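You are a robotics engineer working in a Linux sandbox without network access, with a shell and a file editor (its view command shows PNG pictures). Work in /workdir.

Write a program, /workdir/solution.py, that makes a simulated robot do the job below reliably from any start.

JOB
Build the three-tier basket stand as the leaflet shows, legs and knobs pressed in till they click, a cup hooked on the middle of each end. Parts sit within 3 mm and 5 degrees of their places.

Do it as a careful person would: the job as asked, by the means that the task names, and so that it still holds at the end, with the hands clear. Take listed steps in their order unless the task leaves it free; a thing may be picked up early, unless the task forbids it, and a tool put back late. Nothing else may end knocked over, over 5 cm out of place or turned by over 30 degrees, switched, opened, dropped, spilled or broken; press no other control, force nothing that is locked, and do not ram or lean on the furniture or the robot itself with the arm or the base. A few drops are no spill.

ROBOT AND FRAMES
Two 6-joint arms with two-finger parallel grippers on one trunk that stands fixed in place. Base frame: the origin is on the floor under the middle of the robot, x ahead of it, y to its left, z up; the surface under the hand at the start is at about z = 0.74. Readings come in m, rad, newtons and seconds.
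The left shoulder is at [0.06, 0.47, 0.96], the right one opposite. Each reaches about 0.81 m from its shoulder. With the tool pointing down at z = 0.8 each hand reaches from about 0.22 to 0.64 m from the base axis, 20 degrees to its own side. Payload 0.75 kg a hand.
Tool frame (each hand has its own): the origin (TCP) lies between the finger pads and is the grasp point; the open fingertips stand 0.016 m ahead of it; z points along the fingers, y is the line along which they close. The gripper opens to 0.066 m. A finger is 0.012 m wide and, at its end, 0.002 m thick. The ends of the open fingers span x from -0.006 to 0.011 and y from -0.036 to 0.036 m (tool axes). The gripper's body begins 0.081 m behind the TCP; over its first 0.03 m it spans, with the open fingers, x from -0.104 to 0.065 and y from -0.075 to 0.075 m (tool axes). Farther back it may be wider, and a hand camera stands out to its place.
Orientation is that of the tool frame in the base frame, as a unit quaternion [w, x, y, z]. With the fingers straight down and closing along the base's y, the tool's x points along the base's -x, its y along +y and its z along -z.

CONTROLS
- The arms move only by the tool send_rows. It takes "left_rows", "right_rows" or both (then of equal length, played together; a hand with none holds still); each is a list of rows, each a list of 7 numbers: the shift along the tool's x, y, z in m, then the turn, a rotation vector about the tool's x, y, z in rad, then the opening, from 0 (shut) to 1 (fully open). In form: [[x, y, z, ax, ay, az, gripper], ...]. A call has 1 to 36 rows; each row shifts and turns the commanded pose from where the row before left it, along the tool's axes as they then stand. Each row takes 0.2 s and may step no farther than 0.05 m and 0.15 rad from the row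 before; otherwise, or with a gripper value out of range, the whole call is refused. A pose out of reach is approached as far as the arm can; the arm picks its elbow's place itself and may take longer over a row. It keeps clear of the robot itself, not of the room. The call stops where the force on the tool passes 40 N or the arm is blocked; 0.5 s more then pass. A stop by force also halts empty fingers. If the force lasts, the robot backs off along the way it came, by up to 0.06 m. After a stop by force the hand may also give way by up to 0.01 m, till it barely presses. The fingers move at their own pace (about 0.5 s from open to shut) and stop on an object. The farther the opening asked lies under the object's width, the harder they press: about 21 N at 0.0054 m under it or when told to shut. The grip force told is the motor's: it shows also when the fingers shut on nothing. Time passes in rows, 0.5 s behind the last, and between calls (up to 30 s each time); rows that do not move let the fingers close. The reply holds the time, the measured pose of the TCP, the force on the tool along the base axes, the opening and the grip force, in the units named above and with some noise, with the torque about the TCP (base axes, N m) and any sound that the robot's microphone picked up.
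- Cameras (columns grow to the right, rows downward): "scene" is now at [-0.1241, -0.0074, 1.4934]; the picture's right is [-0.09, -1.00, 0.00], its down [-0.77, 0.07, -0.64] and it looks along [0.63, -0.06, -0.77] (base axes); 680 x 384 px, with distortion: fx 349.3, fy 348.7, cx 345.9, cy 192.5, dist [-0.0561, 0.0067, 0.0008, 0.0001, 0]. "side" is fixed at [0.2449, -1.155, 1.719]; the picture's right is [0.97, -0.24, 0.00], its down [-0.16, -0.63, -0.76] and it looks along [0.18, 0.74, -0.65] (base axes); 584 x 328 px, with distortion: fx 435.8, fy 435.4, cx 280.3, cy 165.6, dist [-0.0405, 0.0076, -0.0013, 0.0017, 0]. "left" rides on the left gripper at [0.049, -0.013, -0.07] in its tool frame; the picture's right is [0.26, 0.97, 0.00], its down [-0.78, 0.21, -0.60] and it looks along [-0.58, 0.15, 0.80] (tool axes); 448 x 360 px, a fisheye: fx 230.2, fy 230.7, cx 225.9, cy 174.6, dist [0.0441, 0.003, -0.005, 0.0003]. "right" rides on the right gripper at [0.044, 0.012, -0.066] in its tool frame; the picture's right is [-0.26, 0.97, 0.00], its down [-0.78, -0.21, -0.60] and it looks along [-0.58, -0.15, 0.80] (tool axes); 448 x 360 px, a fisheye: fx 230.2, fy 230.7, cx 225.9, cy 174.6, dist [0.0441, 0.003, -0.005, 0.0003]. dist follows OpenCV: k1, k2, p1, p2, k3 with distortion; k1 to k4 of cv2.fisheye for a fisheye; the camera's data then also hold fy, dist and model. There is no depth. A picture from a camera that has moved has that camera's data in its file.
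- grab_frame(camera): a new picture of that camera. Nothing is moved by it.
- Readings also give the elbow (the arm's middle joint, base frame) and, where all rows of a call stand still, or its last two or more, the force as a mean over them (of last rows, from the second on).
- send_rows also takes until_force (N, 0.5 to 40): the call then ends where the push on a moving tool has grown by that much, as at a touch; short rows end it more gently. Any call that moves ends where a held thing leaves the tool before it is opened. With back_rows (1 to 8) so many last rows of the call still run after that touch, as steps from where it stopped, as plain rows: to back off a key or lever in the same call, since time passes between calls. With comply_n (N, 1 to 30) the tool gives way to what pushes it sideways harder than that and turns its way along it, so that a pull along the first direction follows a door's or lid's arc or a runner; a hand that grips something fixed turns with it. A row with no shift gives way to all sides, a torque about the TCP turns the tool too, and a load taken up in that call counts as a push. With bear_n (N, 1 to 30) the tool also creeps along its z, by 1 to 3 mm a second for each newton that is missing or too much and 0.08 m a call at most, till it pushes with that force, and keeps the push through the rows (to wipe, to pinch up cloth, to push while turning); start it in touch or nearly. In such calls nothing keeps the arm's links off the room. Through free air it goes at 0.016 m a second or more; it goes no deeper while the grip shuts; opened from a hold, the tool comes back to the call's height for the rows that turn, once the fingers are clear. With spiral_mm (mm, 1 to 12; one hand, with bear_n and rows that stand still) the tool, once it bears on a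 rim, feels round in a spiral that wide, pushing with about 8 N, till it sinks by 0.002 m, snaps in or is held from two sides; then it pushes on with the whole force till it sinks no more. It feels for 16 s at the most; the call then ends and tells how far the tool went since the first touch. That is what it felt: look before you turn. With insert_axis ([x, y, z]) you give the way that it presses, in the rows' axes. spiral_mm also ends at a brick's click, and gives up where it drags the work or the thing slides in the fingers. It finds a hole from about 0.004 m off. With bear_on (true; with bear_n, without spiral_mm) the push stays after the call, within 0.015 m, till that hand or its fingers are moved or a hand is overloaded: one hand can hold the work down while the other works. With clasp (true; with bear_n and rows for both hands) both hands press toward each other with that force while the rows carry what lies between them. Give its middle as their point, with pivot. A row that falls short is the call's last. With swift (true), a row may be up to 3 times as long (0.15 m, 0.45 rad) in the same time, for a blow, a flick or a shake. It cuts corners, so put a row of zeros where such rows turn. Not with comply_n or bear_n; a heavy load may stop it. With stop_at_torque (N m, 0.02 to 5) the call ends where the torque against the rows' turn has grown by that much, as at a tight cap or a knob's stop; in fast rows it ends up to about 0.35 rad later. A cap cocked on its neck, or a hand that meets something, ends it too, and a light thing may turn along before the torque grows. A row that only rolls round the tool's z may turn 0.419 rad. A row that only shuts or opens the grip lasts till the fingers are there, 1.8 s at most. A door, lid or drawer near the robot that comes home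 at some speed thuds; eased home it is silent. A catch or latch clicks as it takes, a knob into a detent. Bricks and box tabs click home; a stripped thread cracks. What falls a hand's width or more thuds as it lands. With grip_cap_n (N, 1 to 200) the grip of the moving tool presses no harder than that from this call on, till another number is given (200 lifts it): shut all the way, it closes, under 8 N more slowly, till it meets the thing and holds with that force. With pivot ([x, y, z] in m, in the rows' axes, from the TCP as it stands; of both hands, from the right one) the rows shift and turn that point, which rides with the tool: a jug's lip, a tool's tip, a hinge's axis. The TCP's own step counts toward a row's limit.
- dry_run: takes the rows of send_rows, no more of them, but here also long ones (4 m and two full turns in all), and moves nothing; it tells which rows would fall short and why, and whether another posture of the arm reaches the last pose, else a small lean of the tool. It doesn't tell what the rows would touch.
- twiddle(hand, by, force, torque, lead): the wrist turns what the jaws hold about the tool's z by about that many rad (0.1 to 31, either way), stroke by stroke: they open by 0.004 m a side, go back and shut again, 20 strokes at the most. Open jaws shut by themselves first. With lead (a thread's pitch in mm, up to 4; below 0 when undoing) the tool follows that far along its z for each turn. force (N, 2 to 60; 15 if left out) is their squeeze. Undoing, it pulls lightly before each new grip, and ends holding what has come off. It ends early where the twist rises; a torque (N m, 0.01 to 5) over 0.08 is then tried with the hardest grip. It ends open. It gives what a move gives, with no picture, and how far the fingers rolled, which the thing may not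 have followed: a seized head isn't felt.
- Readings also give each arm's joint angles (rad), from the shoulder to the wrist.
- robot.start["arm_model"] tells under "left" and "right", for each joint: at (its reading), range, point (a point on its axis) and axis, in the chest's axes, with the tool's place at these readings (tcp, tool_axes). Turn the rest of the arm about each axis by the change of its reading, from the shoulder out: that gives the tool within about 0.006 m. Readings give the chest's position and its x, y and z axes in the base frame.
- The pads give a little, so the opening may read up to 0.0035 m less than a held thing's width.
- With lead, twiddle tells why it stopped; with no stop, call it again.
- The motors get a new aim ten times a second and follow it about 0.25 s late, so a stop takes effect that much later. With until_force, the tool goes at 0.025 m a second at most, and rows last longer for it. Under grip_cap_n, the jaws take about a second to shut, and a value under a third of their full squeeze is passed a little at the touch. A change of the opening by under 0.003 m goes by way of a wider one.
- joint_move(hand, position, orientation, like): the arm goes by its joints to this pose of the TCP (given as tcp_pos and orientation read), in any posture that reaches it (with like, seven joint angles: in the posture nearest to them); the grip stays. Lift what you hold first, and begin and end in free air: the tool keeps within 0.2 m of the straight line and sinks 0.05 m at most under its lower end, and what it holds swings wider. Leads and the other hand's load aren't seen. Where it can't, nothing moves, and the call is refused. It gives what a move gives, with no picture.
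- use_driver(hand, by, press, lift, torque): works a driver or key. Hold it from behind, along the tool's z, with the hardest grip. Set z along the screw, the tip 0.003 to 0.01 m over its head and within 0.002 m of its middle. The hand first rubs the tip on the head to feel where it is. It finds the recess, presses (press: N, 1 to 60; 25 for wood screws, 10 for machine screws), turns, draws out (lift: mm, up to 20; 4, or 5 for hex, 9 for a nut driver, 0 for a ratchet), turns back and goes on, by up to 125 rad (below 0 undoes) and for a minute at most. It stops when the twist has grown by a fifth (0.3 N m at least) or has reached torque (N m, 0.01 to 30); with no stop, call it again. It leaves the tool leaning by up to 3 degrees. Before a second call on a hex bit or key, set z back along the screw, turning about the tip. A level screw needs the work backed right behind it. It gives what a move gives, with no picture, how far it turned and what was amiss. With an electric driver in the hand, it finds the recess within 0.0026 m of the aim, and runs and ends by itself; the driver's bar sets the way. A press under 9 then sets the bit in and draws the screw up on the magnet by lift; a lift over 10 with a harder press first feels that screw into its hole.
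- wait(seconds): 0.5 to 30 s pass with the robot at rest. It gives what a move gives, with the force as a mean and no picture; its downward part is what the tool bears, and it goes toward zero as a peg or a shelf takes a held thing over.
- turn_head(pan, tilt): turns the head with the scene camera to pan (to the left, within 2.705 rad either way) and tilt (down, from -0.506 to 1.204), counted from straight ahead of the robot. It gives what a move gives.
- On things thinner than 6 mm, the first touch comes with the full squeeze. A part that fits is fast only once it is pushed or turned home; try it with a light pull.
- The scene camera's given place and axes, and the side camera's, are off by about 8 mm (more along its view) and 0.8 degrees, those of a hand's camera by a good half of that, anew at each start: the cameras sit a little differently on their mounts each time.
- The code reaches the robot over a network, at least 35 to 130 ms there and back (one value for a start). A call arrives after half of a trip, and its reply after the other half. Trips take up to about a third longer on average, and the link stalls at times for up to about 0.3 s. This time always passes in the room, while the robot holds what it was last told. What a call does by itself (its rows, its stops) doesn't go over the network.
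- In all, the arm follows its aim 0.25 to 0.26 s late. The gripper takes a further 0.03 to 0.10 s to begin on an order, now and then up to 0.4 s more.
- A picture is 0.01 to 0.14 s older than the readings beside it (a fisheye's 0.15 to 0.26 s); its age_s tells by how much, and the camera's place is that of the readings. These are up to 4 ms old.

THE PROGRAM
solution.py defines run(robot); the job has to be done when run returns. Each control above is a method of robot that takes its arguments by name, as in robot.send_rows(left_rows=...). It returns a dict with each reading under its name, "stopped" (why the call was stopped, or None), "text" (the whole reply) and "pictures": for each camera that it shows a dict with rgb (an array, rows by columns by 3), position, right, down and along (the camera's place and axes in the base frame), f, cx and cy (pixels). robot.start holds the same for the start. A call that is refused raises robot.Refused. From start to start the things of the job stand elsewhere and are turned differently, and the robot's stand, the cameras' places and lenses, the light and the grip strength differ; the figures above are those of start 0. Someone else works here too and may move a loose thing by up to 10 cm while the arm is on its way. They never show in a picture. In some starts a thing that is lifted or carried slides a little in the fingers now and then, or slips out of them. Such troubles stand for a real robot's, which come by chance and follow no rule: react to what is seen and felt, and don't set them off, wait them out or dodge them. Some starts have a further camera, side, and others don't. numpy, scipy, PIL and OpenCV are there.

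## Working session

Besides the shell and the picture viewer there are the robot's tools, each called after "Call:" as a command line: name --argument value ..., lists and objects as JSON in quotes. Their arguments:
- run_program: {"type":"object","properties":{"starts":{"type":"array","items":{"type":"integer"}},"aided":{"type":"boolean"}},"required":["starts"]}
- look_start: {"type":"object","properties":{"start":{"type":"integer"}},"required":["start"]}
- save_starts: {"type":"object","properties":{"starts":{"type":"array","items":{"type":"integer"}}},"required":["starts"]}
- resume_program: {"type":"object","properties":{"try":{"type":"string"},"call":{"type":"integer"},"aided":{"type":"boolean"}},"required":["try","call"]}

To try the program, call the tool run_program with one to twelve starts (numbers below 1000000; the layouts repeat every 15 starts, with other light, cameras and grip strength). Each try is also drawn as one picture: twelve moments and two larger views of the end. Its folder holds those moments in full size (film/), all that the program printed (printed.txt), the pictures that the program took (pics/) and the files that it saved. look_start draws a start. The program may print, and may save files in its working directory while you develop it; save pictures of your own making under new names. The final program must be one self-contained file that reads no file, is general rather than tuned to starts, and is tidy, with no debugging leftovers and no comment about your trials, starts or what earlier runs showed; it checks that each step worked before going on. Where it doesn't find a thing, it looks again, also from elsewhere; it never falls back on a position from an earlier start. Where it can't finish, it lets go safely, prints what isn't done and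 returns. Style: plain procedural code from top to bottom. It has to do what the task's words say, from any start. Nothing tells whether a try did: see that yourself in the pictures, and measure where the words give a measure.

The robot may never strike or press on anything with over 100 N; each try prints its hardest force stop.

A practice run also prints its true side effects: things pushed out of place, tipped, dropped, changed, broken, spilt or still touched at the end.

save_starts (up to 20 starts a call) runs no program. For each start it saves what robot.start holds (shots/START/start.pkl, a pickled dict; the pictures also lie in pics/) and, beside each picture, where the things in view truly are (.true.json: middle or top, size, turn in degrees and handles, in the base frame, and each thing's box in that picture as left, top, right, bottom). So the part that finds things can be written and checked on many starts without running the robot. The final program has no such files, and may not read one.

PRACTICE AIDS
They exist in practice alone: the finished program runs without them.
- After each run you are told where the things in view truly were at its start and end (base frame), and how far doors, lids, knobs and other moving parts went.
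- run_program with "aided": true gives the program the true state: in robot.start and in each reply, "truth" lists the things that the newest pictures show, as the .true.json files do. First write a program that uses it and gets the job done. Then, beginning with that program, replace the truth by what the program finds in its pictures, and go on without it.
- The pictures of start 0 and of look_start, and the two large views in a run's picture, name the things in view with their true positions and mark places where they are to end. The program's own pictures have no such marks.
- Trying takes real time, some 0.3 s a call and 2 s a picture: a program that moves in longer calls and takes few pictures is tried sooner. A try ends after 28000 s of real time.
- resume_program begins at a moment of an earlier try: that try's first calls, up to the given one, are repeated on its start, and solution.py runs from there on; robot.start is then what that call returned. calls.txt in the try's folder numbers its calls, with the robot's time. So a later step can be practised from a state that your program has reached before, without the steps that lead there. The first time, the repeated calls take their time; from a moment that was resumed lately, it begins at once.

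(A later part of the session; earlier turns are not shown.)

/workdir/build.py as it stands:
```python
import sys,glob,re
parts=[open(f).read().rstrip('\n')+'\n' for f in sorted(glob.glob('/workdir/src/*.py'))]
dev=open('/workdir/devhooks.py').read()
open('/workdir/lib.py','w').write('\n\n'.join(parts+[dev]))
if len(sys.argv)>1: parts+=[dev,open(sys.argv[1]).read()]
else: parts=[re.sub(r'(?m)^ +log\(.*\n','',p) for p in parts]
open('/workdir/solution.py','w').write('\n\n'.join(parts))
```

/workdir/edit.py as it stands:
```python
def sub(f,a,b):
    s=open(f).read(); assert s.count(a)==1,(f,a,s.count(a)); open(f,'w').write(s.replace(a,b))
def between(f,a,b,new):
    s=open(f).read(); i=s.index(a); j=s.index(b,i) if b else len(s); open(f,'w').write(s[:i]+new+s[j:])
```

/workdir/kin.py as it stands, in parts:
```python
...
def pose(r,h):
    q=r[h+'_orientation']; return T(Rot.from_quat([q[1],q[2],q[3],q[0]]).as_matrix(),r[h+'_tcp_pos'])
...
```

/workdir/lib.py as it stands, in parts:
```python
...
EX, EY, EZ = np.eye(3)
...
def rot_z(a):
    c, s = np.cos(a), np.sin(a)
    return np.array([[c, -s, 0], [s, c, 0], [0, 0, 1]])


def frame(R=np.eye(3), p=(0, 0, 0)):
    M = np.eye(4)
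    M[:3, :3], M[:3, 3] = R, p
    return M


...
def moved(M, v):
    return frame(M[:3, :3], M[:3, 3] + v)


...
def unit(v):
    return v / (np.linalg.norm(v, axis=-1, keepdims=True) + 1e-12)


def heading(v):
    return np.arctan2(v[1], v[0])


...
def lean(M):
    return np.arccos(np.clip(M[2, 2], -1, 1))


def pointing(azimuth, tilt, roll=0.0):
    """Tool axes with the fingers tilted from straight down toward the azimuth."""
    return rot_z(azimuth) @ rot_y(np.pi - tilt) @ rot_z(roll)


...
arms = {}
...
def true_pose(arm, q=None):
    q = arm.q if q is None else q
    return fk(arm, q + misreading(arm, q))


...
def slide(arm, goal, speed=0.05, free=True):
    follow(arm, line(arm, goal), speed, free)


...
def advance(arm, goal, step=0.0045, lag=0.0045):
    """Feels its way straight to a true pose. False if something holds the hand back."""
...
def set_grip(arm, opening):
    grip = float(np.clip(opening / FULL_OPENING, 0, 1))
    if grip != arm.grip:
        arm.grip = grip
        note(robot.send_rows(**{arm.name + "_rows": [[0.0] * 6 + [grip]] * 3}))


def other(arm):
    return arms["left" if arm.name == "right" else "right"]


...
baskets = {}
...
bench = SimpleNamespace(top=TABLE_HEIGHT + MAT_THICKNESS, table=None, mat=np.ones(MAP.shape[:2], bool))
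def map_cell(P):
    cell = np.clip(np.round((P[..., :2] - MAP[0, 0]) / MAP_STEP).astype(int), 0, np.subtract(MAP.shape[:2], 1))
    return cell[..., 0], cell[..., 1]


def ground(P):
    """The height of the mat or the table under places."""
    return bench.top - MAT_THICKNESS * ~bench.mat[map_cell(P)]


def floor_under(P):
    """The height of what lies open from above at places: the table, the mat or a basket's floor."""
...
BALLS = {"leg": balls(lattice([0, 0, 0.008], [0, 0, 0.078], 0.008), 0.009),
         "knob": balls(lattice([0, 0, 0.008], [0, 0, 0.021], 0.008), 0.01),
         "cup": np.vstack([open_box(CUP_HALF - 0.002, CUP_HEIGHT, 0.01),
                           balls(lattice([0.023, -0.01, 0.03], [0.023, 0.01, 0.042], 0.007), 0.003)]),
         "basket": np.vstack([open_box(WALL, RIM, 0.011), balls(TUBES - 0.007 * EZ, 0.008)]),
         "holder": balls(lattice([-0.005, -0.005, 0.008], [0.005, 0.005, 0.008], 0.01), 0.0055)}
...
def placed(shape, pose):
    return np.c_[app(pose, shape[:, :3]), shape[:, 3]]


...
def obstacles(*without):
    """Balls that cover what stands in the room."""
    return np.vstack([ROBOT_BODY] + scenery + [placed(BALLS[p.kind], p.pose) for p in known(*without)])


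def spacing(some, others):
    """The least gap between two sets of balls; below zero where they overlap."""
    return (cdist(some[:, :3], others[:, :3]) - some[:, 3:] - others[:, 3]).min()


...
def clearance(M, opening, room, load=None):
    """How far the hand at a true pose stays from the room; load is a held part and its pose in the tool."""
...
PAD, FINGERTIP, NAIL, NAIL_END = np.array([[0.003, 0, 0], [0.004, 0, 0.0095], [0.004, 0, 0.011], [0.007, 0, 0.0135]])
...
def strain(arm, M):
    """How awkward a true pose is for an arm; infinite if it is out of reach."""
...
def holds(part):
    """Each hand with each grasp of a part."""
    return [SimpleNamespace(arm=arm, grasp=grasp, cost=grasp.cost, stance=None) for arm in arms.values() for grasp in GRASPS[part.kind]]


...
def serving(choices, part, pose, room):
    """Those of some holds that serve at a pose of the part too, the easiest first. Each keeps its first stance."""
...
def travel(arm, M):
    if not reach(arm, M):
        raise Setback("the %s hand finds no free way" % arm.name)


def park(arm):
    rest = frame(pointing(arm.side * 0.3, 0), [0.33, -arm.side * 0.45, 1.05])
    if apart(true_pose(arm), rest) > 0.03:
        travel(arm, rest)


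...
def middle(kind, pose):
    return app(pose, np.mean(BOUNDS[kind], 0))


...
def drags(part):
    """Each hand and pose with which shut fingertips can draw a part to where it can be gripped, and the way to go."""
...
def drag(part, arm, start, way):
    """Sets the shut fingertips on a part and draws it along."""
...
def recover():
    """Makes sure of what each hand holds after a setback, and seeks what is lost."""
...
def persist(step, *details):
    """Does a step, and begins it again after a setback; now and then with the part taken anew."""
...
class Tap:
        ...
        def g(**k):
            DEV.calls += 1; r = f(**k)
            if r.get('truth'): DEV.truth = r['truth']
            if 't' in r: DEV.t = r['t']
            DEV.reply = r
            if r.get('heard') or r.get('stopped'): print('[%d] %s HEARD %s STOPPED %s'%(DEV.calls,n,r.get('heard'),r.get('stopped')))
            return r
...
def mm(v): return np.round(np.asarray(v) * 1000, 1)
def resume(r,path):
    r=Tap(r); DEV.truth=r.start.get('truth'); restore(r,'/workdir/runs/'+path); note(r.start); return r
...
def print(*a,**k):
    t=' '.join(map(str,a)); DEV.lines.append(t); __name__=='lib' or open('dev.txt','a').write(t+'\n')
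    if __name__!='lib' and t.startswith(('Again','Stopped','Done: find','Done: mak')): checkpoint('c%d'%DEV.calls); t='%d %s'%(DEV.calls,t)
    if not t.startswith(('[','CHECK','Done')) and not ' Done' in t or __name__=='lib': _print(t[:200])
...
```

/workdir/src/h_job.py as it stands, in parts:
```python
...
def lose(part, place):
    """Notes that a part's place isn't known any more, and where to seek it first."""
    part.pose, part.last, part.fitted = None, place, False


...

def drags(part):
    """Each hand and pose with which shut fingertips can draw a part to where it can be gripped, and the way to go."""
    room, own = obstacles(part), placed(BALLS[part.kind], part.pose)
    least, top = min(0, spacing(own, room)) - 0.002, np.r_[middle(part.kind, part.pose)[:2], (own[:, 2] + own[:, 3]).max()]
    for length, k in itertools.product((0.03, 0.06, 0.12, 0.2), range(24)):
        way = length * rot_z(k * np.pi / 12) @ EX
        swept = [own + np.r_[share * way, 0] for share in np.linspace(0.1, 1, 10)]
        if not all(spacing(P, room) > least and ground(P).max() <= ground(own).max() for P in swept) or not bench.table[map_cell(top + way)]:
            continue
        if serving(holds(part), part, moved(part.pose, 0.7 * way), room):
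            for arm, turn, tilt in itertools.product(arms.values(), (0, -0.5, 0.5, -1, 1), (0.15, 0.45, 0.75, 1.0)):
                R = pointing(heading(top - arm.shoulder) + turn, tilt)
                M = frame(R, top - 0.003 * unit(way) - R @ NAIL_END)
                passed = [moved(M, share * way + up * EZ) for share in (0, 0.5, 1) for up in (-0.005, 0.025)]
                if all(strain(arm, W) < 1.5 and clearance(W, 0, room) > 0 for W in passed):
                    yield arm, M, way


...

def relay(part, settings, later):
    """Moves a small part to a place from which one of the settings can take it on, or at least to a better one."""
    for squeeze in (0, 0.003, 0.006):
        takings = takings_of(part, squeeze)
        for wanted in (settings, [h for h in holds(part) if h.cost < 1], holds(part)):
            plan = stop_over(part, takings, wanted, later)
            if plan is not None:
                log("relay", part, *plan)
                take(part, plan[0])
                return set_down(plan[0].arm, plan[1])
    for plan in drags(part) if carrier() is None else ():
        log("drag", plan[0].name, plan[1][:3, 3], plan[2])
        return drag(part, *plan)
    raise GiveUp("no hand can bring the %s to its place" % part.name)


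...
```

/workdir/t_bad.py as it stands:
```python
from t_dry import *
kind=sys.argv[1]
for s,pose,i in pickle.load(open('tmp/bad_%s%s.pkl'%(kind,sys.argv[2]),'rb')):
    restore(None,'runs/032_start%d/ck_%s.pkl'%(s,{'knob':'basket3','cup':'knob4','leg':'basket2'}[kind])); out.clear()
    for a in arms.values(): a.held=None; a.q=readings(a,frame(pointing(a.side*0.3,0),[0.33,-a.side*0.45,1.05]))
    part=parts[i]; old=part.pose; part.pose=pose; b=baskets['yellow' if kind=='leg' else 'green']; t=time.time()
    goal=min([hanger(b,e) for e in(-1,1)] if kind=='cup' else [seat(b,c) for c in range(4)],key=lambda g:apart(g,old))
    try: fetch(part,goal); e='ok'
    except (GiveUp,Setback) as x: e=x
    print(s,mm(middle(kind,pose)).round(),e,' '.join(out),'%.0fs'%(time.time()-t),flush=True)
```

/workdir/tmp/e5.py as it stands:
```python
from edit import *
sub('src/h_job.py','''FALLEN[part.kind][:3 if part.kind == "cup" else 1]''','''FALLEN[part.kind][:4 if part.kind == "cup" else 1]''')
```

Call:
resume_program --try "040_start48" --call 339 --aided true

```text
start 48: the program ran to its end; ended at 743 s after 68 calls; force stops 0; side effects: none; picture: runs/043_start48/film.png
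truly, at the start (base frame, m): yellow tier basket middle [0.418, 0.218, 0.766], turned 81.0 degrees; green tier basket middle [0.41, -0.353, 0.766], turned 139.0 degrees; hook-on cup middle [0.615, -0.459, 0.762], turned -48.0 degrees; hook-on cup middle [0.675, 0.354, 0.762], turned -82.0 degrees; push-in leg middle [0.565, 0.085, 0.793], turned -90.0 degrees; push-in leg middle [0.565, 0.132, 0.793], turned -90.0 degrees; push-in leg middle [0.565, 0.179, 0.793], turned -90.0 degrees; push-in leg middle [0.565, 0.226, 0.793], turned -90.0 degrees; push-in leg middle [0.565, -0.205, 0.793], turned -90.0 degrees; push-in leg middle [0.565, -0.252, 0.793], turned -90.0 degrees; push-in leg middle [0.565, -0.299, 0.793], turned -90.0 degrees; push-in leg middle [0.565, -0.346, 0.793], turned -90.0 degrees; corner knob middle [0.299, 0.166, 0.755], turned 67.0 degrees; corner knob middle [0.331, 0.066, 0.764], turned -176.0 degrees; corner knob middle [0.3, 0.117, 0.755], turned -5.0 degrees; corner knob middle [0.608, -0.057, 0.764], turned -64.0 degrees
truly, at the end (base frame, m): yellow tier basket middle [0.504, -0.06, 0.862], turned 90.0 degrees; green tier basket middle [0.41, -0.353, 0.766], turned 139.0 degrees; hook-on cup middle [0.615, -0.459, 0.762], turned -48.0 degrees; hook-on cup middle [0.675, 0.354, 0.762], turned -82.0 degrees; push-in leg middle [0.564, 0.031, 0.815], turned -129.0 degrees; push-in leg middle [0.443, 0.03, 0.815], turned -60.0 degrees; push-in leg middle [0.564, 0.03, 0.91], turned -139.0 degrees; push-in leg middle [0.443, 0.03, 0.91], turned -10.0 degrees; push-in leg middle [0.564, -0.15, 0.815], turned -16.0 degrees; push-in leg middle [0.443, -0.151, 0.815], turned -129.0 degrees; push-in leg middle [0.565, -0.299, 0.793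], turned -90.0 degrees; push-in leg middle [0.564, -0.151, 0.91], turned -130.0 degrees; corner knob middle [0.299, 0.166, 0.755], turned 67.0 degrees; corner knob middle [0.331, 0.066, 0.764], turned -176.0 degrees; corner knob middle [0.3, 0.117, 0.755], turned -5.0 degrees; corner knob middle [0.348, -0.192, 0.764], turned -142.0 degrees
resumed 48 the upper legs
finished
end call 68 t 743.0 cpu 34 MB 168
```

Call:
resume_program --try "040_start43" --call 648 --aided true

```text
start 43: the program ran to its end; ended at 1264 s after 72 calls; force stops 0; side effects: none; picture: runs/044_start43/film.png
truly, at the start (base frame, m): yellow tier basket middle [0.35, 0.224, 0.766], turned 77.0 degrees; green tier basket middle [0.367, -0.376, 0.766], turned 88.0 degrees; hook-on cup middle [0.58, -0.388, 0.768], turned 71.0 degrees; hook-on cup middle [0.334, 0.051, 0.771], turned 79.0 degrees; push-in leg middle [0.515, 0.085, 0.793], turned -90.0 degrees; push-in leg middle [0.515, 0.132, 0.793], turned -90.0 degrees; push-in leg middle [0.515, 0.179, 0.793], turned -90.0 degrees; push-in leg middle [0.515, 0.226, 0.793], turned -90.0 degrees; push-in leg middle [0.515, -0.205, 0.793], turned -90.0 degrees; push-in leg middle [0.515, -0.252, 0.793], turned -90.0 degrees; push-in leg middle [0.515, -0.299, 0.793], turned -90.0 degrees; push-in leg middle [0.515, -0.346, 0.793], turned -90.0 degrees; corner knob middle [0.351, -0.04, 0.764], turned 127.0 degrees; corner knob middle [0.246, -0.226, 0.755], turned 84.0 degrees; corner knob middle [0.25, -0.267, 0.755], turned 85.0 degrees; corner knob middle [0.27, -0.182, 0.764], turned -80.0 degrees
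truly, at the end (base frame, m): yellow tier basket middle [0.463, -0.074, 0.862], turned -89.0 degrees; green tier basket middle [0.463, -0.074, 0.957], turned -89.0 degrees; hook-on cup middle [0.464, -0.189, 0.955], turned -89.0 degrees; hook-on cup middle [0.461, 0.041, 0.955], turned 91.0 degrees; push-in leg middle [0.522, 0.017, 0.815], turned -59.0 degrees; push-in leg middle [0.401, 0.015, 0.815], turned -60.0 degrees; push-in leg middle [0.401, 0.016, 0.91], turned -119.0 degrees; push-in leg middle [0.522, 0.017, 0.91], turned -49.0 degrees; push-in leg middle [0.524, -0.164, 0.815], turned 1.0 degrees; push-in leg middle [0.403, -0.166, 0.815], turned -119.0 degrees; push-in leg middle [0.403, -0.165, 0.91], turned -109.0 degrees; push-in leg middle [0.524, -0.164, 0.91], turned -150.0 degrees; corner knob middle [0.522, 0.017, 0.978], turned 108.0 degrees; corner knob middle [0.403, -0.165, 0.978], turned -125.0 degrees; corner knob middle [0.524, -0.164, 0.978], turned -65.0 degrees; corner knob middle [0.401, 0.016, 0.978], turned -147.0 degrees
resumed 43 the second cup
finished
end call 72 t 1264.2 cpu 19 MB 184
```

Call:
resume_program --try "040_start44" --call 648 --aided true

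```text
start 44: the program ran to its end; ended at 1246 s after 70 calls; force stops 0; side effects: none; picture: runs/045_start44/film.png
truly, at the start (base frame, m): yellow tier basket middle [0.423, 0.171, 0.766], turned -104.0 degrees; green tier basket middle [0.429, -0.396, 0.766], turned 105.0 degrees; hook-on cup middle [0.66, -0.56, 0.762], turned 134.0 degrees; hook-on cup middle [0.596, 0.289, 0.768], turned 150.0 degrees; push-in leg middle [0.565, 0.035, 0.793], turned -90.0 degrees; push-in leg middle [0.565, 0.082, 0.793], turned -90.0 degrees; push-in leg middle [0.565, 0.129, 0.793], turned -90.0 degrees; push-in leg middle [0.565, 0.176, 0.793], turned -90.0 degrees; push-in leg middle [0.565, -0.255, 0.793], turned -90.0 degrees; push-in leg middle [0.565, -0.302, 0.793], turned -90.0 degrees; push-in leg middle [0.565, -0.349, 0.793], turned -90.0 degrees; push-in leg middle [0.565, -0.396, 0.793], turned -90.0 degrees; corner knob middle [0.599, -0.129, 0.764], turned 146.0 degrees; corner knob middle [0.312, -0.233, 0.764], turned -170.0 degrees; corner knob middle [0.358, 0.023, 0.764], turned 45.0 degrees; corner knob middle [0.293, -0.337, 0.755], turned -116.0 degrees
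truly, at the end (base frame, m): yellow tier basket middle [0.508, -0.104, 0.862], turned -86.0 degrees; green tier basket middle [0.508, -0.105, 0.957], turned -86.0 degrees; hook-on cup middle [0.66, -0.56, 0.762], turned 134.0 degrees; hook-on cup middle [0.5, 0.01, 0.955], turned 94.0 degrees; push-in leg middle [0.562, -0.009, 0.815], turned -117.0 degrees; push-in leg middle [0.441, -0.018, 0.815], turned -78.0 degrees; push-in leg middle [0.562, -0.01, 0.91], turned -145.0 degrees; push-in leg middle [0.441, -0.018, 0.91], turned -85.0 degrees; push-in leg middle [0.454, -0.198, 0.815], turned -96.0 degrees; push-in leg middle [0.575, -0.19, 0.815], turned -156.0 degrees; push-in leg middle [0.454, -0.199, 0.91], turned -35.0 degrees; push-in leg middle [0.575, -0.19, 0.91], turned -116.0 degrees; corner knob middle [0.575, -0.19, 0.978], turned 173.0 degrees; corner knob middle [0.441, -0.019, 0.978], turned 114.0 degrees; corner knob middle [0.562, -0.01, 0.978], turned -1.0 degrees; corner knob middle [0.454, -0.199, 0.978], turned 101.0 degrees
resumed 44 the first cup
finished
end call 70 t 1245.6 cpu 18 MB 186
```

```bash
cd /workdir; grep "CHECKPOINT basket3" runs/034_start3[13]/dev.txt; cat > exp17.py <<'EOF'
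def test(r):
    r=resume(r,'034_start31/ck_basket3.pkl'); g=globals(); real=come_to
    for low in (0.002,0.003):
        g['come_to']=lambda arm,goal,grasp: real(arm,moved(goal,-low*EZ),grasp)
        persist(fill_corner,'knob',baskets['green'])
    g['come_to']=real
    for part in [p for p in parts if p.kind in('knob','cup') and not p.fitted and (p.kind=='cup' or lean(p.pose)>.5)][:3]:
        plan=next(drags(part),None)
        if plan:
            before=middle(part.kind,part.pose); drag(part,*plan); recover()
            print('dragged',part.kind,'asked',mm(plan[2]),'got',mm(middle(part.kind,part.pose)-before),'lean %.1f'%lean(part.pose))
EOF
python3 build.py exp17.py
```

```text
runs/034_start31/dev.txt:CHECKPOINT basket3 call 376 t 630.1 cpu 67
runs/034_start33/dev.txt:CHECKPOINT basket3 call 425 t 711.0 cpu 70
```

Call:
resume_program --try "034_start31" --call 376 --aided true

```text
start 31: the program ran to its end; ended at 903 s after 147 calls; force stops 0; side effects: none; picture: runs/046_start31/film.png
truly, at the start (base frame, m): yellow tier basket middle [0.41, 0.145, 0.766], turned -90.0 degrees; green tier basket middle [0.392, -0.332, 0.766], turned 12.0 degrees; hook-on cup middle [0.557, -0.58, 0.762], turned -173.0 degrees; hook-on cup middle [0.548, 0.298, 0.767], turned -43.0 degrees; push-in leg middle [0.565, 0.035, 0.793], turned -90.0 degrees; push-in leg middle [0.565, 0.082, 0.793], turned -90.0 degrees; push-in leg middle [0.565, 0.129, 0.793], turned -90.0 degrees; push-in leg middle [0.565, 0.176, 0.793], turned -90.0 degrees; push-in leg middle [0.565, -0.255, 0.793], turned -90.0 degrees; push-in leg middle [0.565, -0.302, 0.793], turned -90.0 degrees; push-in leg middle [0.565, -0.349, 0.793], turned -90.0 degrees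; push-in leg middle [0.565, -0.396, 0.793], turned -90.0 degrees; corner knob middle [0.35, -0.105, 0.764], turned 98.0 degrees; corner knob middle [0.303, 0.129, 0.755], turned 156.0 degrees; corner knob middle [0.294, -0.065, 0.755], turned 50.0 degrees; corner knob middle [0.378, -0.142, 0.764], turned 17.0 degrees
truly, at the end (base frame, m): yellow tier basket middle [0.503, -0.109, 0.862], turned -88.0 degrees; green tier basket middle [0.503, -0.109, 0.957], turned -88.0 degrees; hook-on cup middle [0.559, -0.58, 0.762], turned -174.0 degrees; hook-on cup middle [0.548, 0.299, 0.767], turned -44.0 degrees; push-in leg middle [0.562, -0.017, 0.815], turned -119.0 degrees; push-in leg middle [0.441, -0.02, 0.815], turned -78.0 degrees; push-in leg middle [0.561, -0.017, 0.91], turned -148.0 degrees; push-in leg middle [0.44, -0.02, 0.91], turned -93.0 degrees; push-in leg middle [0.567, -0.198, 0.815], turned -7.0 degrees; push-in leg middle [0.446, -0.201, 0.815], turned -128.0 degrees; push-in leg middle [0.445, -0.201, 0.91], turned -37.0 degrees; push-in leg middle [0.566, -0.198, 0.91], turned -118.0 degrees; corner knob middle [0.35, -0.105, 0.764], turned 98.0 degrees; corner knob middle [0.561, -0.017, 0.978], turned -73.0 degrees; corner knob middle [0.294, -0.065, 0.755], turned 50.0 degrees; corner knob middle [0.566, -0.198, 0.978], turned 59.0 degrees
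34 Again, since the knob missed its hole.
dragged cup asked [30.  0.  0.] got [ 0.4  0.6 -1.4] lean 0.2
dragged cup asked [30.  0.  0.] got [ 0.8  1.  -0.4] lean 0.0
end call 147 t 902.9 cpu 27 MB 183
```

```bash
cd /workdir; grep "grip\|enter\|press\|load\|HEARD\|drag\|Again\|done" runs/046_start31/dev.txt | cut -c1-130 | head -60
```

```text
[12] grip 18.2 [ 1.3 -0.1  0.4]
[14] load knob 0.60 [-0.1  0.3 -0.3  0.1 -0.  -0.1] true [ 0.9 -0.5  0.5] tilt 0/0
[18] load knob 0.43 [-0.4  0.4  1.   0.1  0.1 -0.1] true [-0.7  0.3  1.9] tilt 0/0
[32] enter [ 2.4  1.3 17.3] F[ 3.5 -4.9  1.6] set()
Again, since the knob missed its hole.
[38] load knob 0.47 [-0.7  0.3  2.   0.2  0.1 -0.2] true [-1.4  0.6  1.8] tilt 0/0
[46] enter [0.  0.2 4. ] F[-1.3  2.   0.1] set()
[47] press [-0.1  1.  -1.7] F[ 3.9 -2.1  2.9] set()
[48] press [ 0.2  2.5 -2.3] F[0.3 1.5 3.3] set()
[49] press [ 0.2  2.4 -2.6] F[ 3.8 -2.1  9.2] set()
[53] send_rows HEARD snap STOPPED None
[53] regrip 0.0
[56] done knob
[68] grip 18.4 [1.4 0.7 1.9]
[70] load knob 0.40 [-1.  -0.6 -1.3  0.3  0.1 -0.3] true [0.1 1.5 1. ] tilt 2/0
[74] load knob 0.47 [-1.1 -0.5  0.3  0.3  0.2 -0.3] true [-2.6  0.1  1.2] tilt 2/0
[81] enter [1.7 0.2 3.5] F[3.9 1.7 4.3] set()
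[82] send_rows HEARD snap STOPPED None
[82] press [-0.5 -0.2 -3.2] F[2.4 1.3 6.1] {'snap'}
[85] done knob
dragged cup asked [30.  0.  0.] got [ 0.4  0.6 -1.4] lean 0.2
dragged cup asked [30.  0.  0.] got [ 0.8  1.  -0.4] lean 0.0
```

```bash
cd /workdir; sed -n '/^\[18\]/,/^\[33\]/p' runs/046_start31/dev.txt | cut -c1-100 | head -24; cat > exp18.py <<'EOF'
def test(r):
    C={50:218,44:648}
    def when(s,c): return float([l for l in open('/workdir/runs/040_start%d/calls.txt'%s) if l.split()[0]==str(c)][0].split()[1])
    s=min(C,key=lambda s:abs(when(s,C[s])-r.start['t']))
    r=resume(r,'040_start%d/ck_c%d.pkl'%(s,C[s]))
    for part in [p for p in parts if p.kind!='holder' and not p.fitted and lean(p.pose)>.5][:3]:
      for k in range(2):
        plan=next(drags(part),None)
        if plan:
            before=middle(part.kind,part.pose); ax=part.pose[:3,2]; drag(part,*plan); recover()
            print('dragged',part.kind,'axis',(ax*10).round(),'asked',mm(plan[2]),'got',mm(middle(part.kind,part.pose)-before),(part.pose[:3,2]*10).round())
EOF
python3 build.py exp18.py
```

```text
[18] load knob 0.43 [-0.4  0.4  1.   0.1  0.1 -0.1] true [-0.7  0.3  1.9] tilt 0/0
[19] lineup [ 1.5 -0.4  1.2] F[ 7. -1.  0.]
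[20] lineup [0.4 0.8 5.7] F[ 6. -0.  1.]
[21] advance [-0.3 -0.3 -2.6] F[ 3. -0.  0.]
[22] advance [0.7 0.3 5.2] F[-6.  0. -2.]
[23] stir [-2.3  3.  -0. ] F[-7. -0. -2.]
[24] advance [-0.1  0.4  1.5] F[ 5. -0.  2.]
[25] advance [-0.1  1.  -1.9] F[ 5. -0.  1.]
[26] advance [-0.3  0.6 -1.4] F[6. 1. 2.]
[27] advance [-0.5  1.   1.1] F[3. 0. 1.]
[28] advance [-0.1  1.2  3.8] F[2. 0. 2.]
[29] stir [-1.   1.5 -0.7] F[-6.  1. -1.]
[30] advance [-0.   0.1  6.9] F[ 7.  0. -0.]
[31] stir [-0.9  2.8 -1.1] F[-7.  0. -1.]
[32] advance [1.4 0.4 6.5] F[ 6. -1.  2.]
[32] enter [ 2.4  1.3 17.3] F[ 3.5 -4.9  1.6] set()
Again, since the knob missed its hole.
CHECKPOINT c34 call 34 t 696.4 cpu 4
[38] load knob 0.47 [-0.7  0.3  2.   0.2  0.1 -0.2] true [-1.4  0.6  1.8] tilt 0/0
[39] lineup [-1.   1.3 -1.2] F[ 9. -1.  0.]
[40] lineup [-0.5 -0.3  2.2] F[-8.  1. -1.]
[41] advance [-0.1 -0.3 -0.4] F[4. 0. 2.]
[42] advance [-0.6  0.5  1.8] F[10. -0.  2.]
[43] advance [-0.2  0.3  2.3] F[-3.  1.  0.]
```

Call:
resume_program --try "040_start50" --call 218 --aided true

```text
start 50: the program ran to its end; ended at 579 s after 60 calls; force stops 0; side effects: none; picture: runs/047_start50/film.png
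truly, at the start (base frame, m): yellow tier basket middle [0.396, 0.298, 0.766], turned 118.0 degrees; green tier basket middle [0.41, -0.265, 0.766], turned -90.0 degrees; hook-on cup middle [0.52, -0.4, 0.77], turned -167.0 degrees; hook-on cup middle [0.638, 0.363, 0.767], turned -77.0 degrees; push-in leg middle [0.565, 0.135, 0.793], turned -90.0 degrees; push-in leg middle [0.565, 0.182, 0.793], turned -90.0 degrees; push-in leg middle [0.565, 0.229, 0.793], turned -90.0 degrees; push-in leg middle [0.565, 0.276, 0.793], turned -90.0 degrees; push-in leg middle [0.565, -0.155, 0.793], turned -90.0 degrees; push-in leg middle [0.565, -0.202, 0.793], turned -90.0 degrees; push-in leg middle [0.565, -0.249, 0.793], turned -90.0 degrees; push-in leg middle [0.565, -0.296, 0.793], turned -90.0 degrees; corner knob middle [0.298, -0.229, 0.755], turned 8.0 degrees; corner knob middle [0.29, 0.13, 0.755], turned 24.0 degrees; corner knob middle [0.522, 0.131, 0.764], turned -115.0 degrees; corner knob middle [0.51, -0.142, 0.764], turned 161.0 degrees
truly, at the end (base frame, m): yellow tier basket middle [0.396, 0.298, 0.766], turned 118.0 degrees; green tier basket middle [0.42, -0.236, 0.766], turned -90.0 degrees; hook-on cup middle [0.52, -0.4, 0.769], turned -168.0 degrees; hook-on cup middle [0.638, 0.363, 0.767], turned -78.0 degrees; push-in leg middle [0.565, 0.135, 0.793], turned -90.0 degrees; push-in leg middle [0.558, 0.079, 0.815], turned -62.0 degrees; push-in leg middle [0.565, 0.229, 0.793], turned -90.0 degrees; push-in leg middle [0.565, 0.276, 0.793], turned -90.0 degrees; push-in leg middle [0.402, -0.059, 0.758], turned 19.0 degrees; push-in leg middle [0.549, -0.102, 0.815], turned -123.0 degrees; push-in leg middle [0.565, -0.249, 0.793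], turned -90.0 degrees; push-in leg middle [0.565, -0.296, 0.793], turned -90.0 degrees; corner knob middle [0.298, -0.229, 0.755], turned 8.0 degrees; corner knob middle [0.29, 0.13, 0.755], turned 24.0 degrees; corner knob middle [0.522, 0.131, 0.764], turned -115.0 degrees; corner knob middle [0.51, -0.142, 0.764], turned 161.0 degrees
dragged leg axis [  3. -10.  -0.] asked [ 0. 30.  0.] got [-1.4  4.2  0.3] [  3. -10.  -0.]
dragged leg axis [  3. -10.  -0.] asked [ 0. 30.  0.] got [-0.8  3.8 -0. ] [  3. -10.  -0.]
end call 60 t 578.5 cpu 43 MB 169
```

Call:
resume_program --try "040_start44" --call 648 --aided true

```text
start 44: the program ran to its end; ended at 1231 s after 57 calls; force stops 0; side effects: none; picture: runs/048_start44/film.png
truly, at the start (base frame, m): yellow tier basket middle [0.423, 0.171, 0.766], turned -104.0 degrees; green tier basket middle [0.429, -0.396, 0.766], turned 105.0 degrees; hook-on cup middle [0.66, -0.56, 0.762], turned 134.0 degrees; hook-on cup middle [0.596, 0.289, 0.768], turned 150.0 degrees; push-in leg middle [0.565, 0.035, 0.793], turned -90.0 degrees; push-in leg middle [0.565, 0.082, 0.793], turned -90.0 degrees; push-in leg middle [0.565, 0.129, 0.793], turned -90.0 degrees; push-in leg middle [0.565, 0.176, 0.793], turned -90.0 degrees; push-in leg middle [0.565, -0.255, 0.793], turned -90.0 degrees; push-in leg middle [0.565, -0.302, 0.793], turned -90.0 degrees; push-in leg middle [0.565, -0.349, 0.793], turned -90.0 degrees; push-in leg middle [0.565, -0.396, 0.793], turned -90.0 degrees; corner knob middle [0.599, -0.129, 0.764], turned 146.0 degrees; corner knob middle [0.312, -0.233, 0.764], turned -170.0 degrees; corner knob middle [0.358, 0.023, 0.764], turned 45.0 degrees; corner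 knob middle [0.293, -0.337, 0.755], turned -116.0 degrees
truly, at the end (base frame, m): yellow tier basket middle [0.508, -0.104, 0.862], turned -86.0 degrees; green tier basket middle [0.508, -0.104, 0.957], turned -86.0 degrees; hook-on cup middle [0.66, -0.56, 0.762], turned 134.0 degrees; hook-on cup middle [0.653, 0.202, 0.759], turned 95.0 degrees; push-in leg middle [0.562, -0.009, 0.815], turned -117.0 degrees; push-in leg middle [0.441, -0.018, 0.815], turned -78.0 degrees; push-in leg middle [0.562, -0.009, 0.91], turned -145.0 degrees; push-in leg middle [0.441, -0.018, 0.91], turned -85.0 degrees; push-in leg middle [0.454, -0.198, 0.815], turned -96.0 degrees; push-in leg middle [0.454, -0.199, 0.91], turned -35.0 degrees; corner knob middle [0.574, -0.19, 0.978], turned 173.0 degrees; corner knob middle [0.441, -0.018, 0.978], turned 114.0 degrees; corner knob middle [0.561, -0.009, 0.978], turned -1.0 degrees; corner knob middle [0.454, -0.199, 0.978], turned 101.0 degrees; basket stand leaflet middle [0.765, -0.021, 0.873], turned -93.0 degrees; pink tier basket middle [0.508, -0.104, 0.766], turned -86.0 degrees
dragged cup axis [  1. -10.   2.] asked [ 7.8 29.   0. ] got [ 0.6 -0.5 -0.1] [  1. -10.   2.]
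dragged cup axis [  1. -10.   2.] asked [ 0. 30.  0.] got [ 1.6 -0.6  0.3] [  1. -10.   2.]
end call 57 t 1230.6 cpu 15 MB 177
```

```bash
cd /workdir; cat > tmp/e6.py <<'EOF'
from edit import *
between('src/h_job.py','def drags(part):','def relay(','''def nudges(part):
    """Hands and poses from which shut fingertips can push a part to where it can be gripped, and the way to go."""
    room, own, centre = obstacles(part), placed(BALLS[part.kind], part.pose), middle(part.kind, part.pose)
    least, everything = min(0, spacing(own, room)) - 0.002, obstacles()
    for length, k in itertools.product((0.035, 0.07, 0.13, 0.2), range(24)):
        along = rot_z(k * np.pi / 12) @ EX
        swept = [own + np.r_[distance * along, 0] for distance in np.linspace(0.1, 1, 10) * length]
        if not all(spacing(P, room) > least and ground(P).max() <= ground(own).max() for P in swept):
            continue
        if bench.table[map_cell(swept[-1])].all() and serving(holds(part), part, moved(part.pose, 0.7 * length * along), room):
            behind = centre - (((centre - own[:, :3]) @ along + own[:, 3]).max() + 0.011) * along
            behind[2], way = floor_under(behind) + 0.005, (length + 0.008) * along
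            for arm, turn, tilt in itertools.product(arms.values(), (0, -0.5, 0.5, -1, 1), (0.15, 0.45, 0.75, 1.0)):
                R = pointing(heading(behind - arm.shoulder) + turn, tilt)
                M = frame(R, behind - R @ NAIL_END)
                passed = [(M, everything), (moved(M, 0.04 * EZ), everything), (moved(M, way / 2), room), (moved(M, way), room)]
                if all(strain(arm, W) < 1.5 and clearance(W, 0, things) > 0 for W, things in passed):
                    yield arm, M, way


def nudge(part, arm, start, way):
    """Sets the shut fingertips down behind a part and pushes it along."""
    park(other(arm))
    set_grip(arm, 0)
    travel(arm, moved(start, 0.04 * EZ))
    advance(arm, start, 0.007, 0.006)
    lose(part, moved(part.pose, way))
    advance(arm, moved(start, way), 0.012, 0.02)
    slide(arm, moved(true_pose(arm), 0.05 * EZ - 0.01 * unit(way)))


''')
sub('src/h_job.py','for plan in drags(part)','for plan in nudges(part)')
sub('src/h_job.py','return drag(part, *plan)','return nudge(part, *plan)')
EOF
PYTHONPATH=. python3 tmp/e6.py; sed -i 's/drags(/nudges(/; s/ drag(/ nudge(/' exp18.py; python3 build.py exp18.py; python3 t_bad.py leg 1 > tmp/m1.txt & python3 t_bad.py cup 1; wait; cat tmp/m1.txt
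```

```text
15 [714. 358. 763.] ok c:- drag left [ -36. -133.    0.] c:L2.9/0.7 3s
25 [ 755. -381.  762.] no hand can bring the cup to its place c:- 2s
15 [721. 233. 756.] no hand can bring the cup to its place c:- 3s
24 [499.  -1. 773.] no hand can bring the cup to its place c:- 3s
25 [ 727. -383.  766.] no hand can bring the cup to its place c:- 1s
25 [ 769. -423.  766.] no hand can bring the cup to its place c:- 1s
18 [ 614. -355.  749.] no hand can bring the leg to its place l:- 8s
19 [588.  94. 750.] no hand can bring the leg to its place l:- 2s
19 [553.  48. 758.] no hand can bring the leg to its place l:- 3s
15 [616.  89. 756.] no hand can bring the leg to its place l:- 4s
18 [643. 141. 749.] no hand can bring the leg to its place l:- 3s
20 [624. 294. 747.] ok l:- drag left [30. 30.  0.] l:- >L5.4[52 41 75] l:L3.4/1.4 4s
25 [ 628. -400.  750.] ok l:- drag right [43.  0.  0.] l:- >R5.4[ 52 -53  75] l:R3.2/1.5 4s
20 [ 630. -254.  747.] no hand can bring the leg to its place l:- 5s
25 [629. 168. 750.] ok l:- drag left [22. 37.  0.] l:- >L5.2[36 15 76] l:L3.6/1.3 4s
```

Call:
resume_program --try "040_start44" --call 648 --aided true

```text
start 44: the program ran to its end; ended at 1246 s after 68 calls; force stops 0; side effects: none; picture: runs/049_start44/film.png
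truly, at the start (base frame, m): yellow tier basket middle [0.423, 0.171, 0.766], turned -104.0 degrees; green tier basket middle [0.429, -0.396, 0.766], turned 105.0 degrees; hook-on cup middle [0.66, -0.56, 0.762], turned 134.0 degrees; hook-on cup middle [0.596, 0.289, 0.768], turned 150.0 degrees; push-in leg middle [0.565, 0.035, 0.793], turned -90.0 degrees; push-in leg middle [0.565, 0.082, 0.793], turned -90.0 degrees; push-in leg middle [0.565, 0.129, 0.793], turned -90.0 degrees; push-in leg middle [0.565, 0.176, 0.793], turned -90.0 degrees; push-in leg middle [0.565, -0.255, 0.793], turned -90.0 degrees; push-in leg middle [0.565, -0.302, 0.793], turned -90.0 degrees; push-in leg middle [0.565, -0.349, 0.793], turned -90.0 degrees; push-in leg middle [0.565, -0.396, 0.793], turned -90.0 degrees; corner knob middle [0.599, -0.129, 0.764], turned 146.0 degrees; corner knob middle [0.312, -0.233, 0.764], turned -170.0 degrees; corner knob middle [0.358, 0.023, 0.764], turned 45.0 degrees; corner knob middle [0.293, -0.337, 0.755], turned -116.0 degrees
truly, at the end (base frame, m): yellow tier basket middle [0.508, -0.104, 0.862], turned -86.0 degrees; green tier basket middle [0.508, -0.104, 0.957], turned -86.0 degrees; hook-on cup middle [0.66, -0.56, 0.762], turned 134.0 degrees; hook-on cup middle [0.67, 0.338, 0.759], turned 47.0 degrees; push-in leg middle [0.562, -0.009, 0.815], turned -117.0 degrees; push-in leg middle [0.441, -0.018, 0.815], turned -78.0 degrees; push-in leg middle [0.562, -0.009, 0.91], turned -145.0 degrees; push-in leg middle [0.441, -0.018, 0.91], turned -85.0 degrees; push-in leg middle [0.454, -0.198, 0.815], turned -96.0 degrees; push-in leg middle [0.454, -0.199, 0.91], turned -35.0 degrees; corner knob middle [0.574,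 -0.19, 0.978], turned 173.0 degrees; corner knob middle [0.441, -0.018, 0.978], turned 114.0 degrees; corner knob middle [0.561, -0.009, 0.978], turned -1.0 degrees; corner knob middle [0.454, -0.199, 0.978], turned 101.0 degrees; blue stock tumbler middle [0.885, 0.425, 0.785], turned 90.0 degrees; green stock tumbler middle [0.97, 0.44, 0.785], turned 90.0 degrees
dragged cup axis [  1. -10.   2.] asked [11.1 41.5  0. ] got [ 6.1 32.   0.2] [ -1. -10.   2.]
dragged cup axis [ -1. -10.   2.] asked [-35.7 133.3   0. ] got [ 12.4 102.4   0.2] [-7. -7.  2.]
end call 68 t 1245.8 cpu 17 MB 177
```

```bash
cd /workdir; cat full.py; python3 build.py full.py; mkdir -p old/v050; cp src/*.py old/v050/
```

```text
def test(r):
    r=Tap(r); DEV.truth=r.start.get('truth'); _run(r)
```

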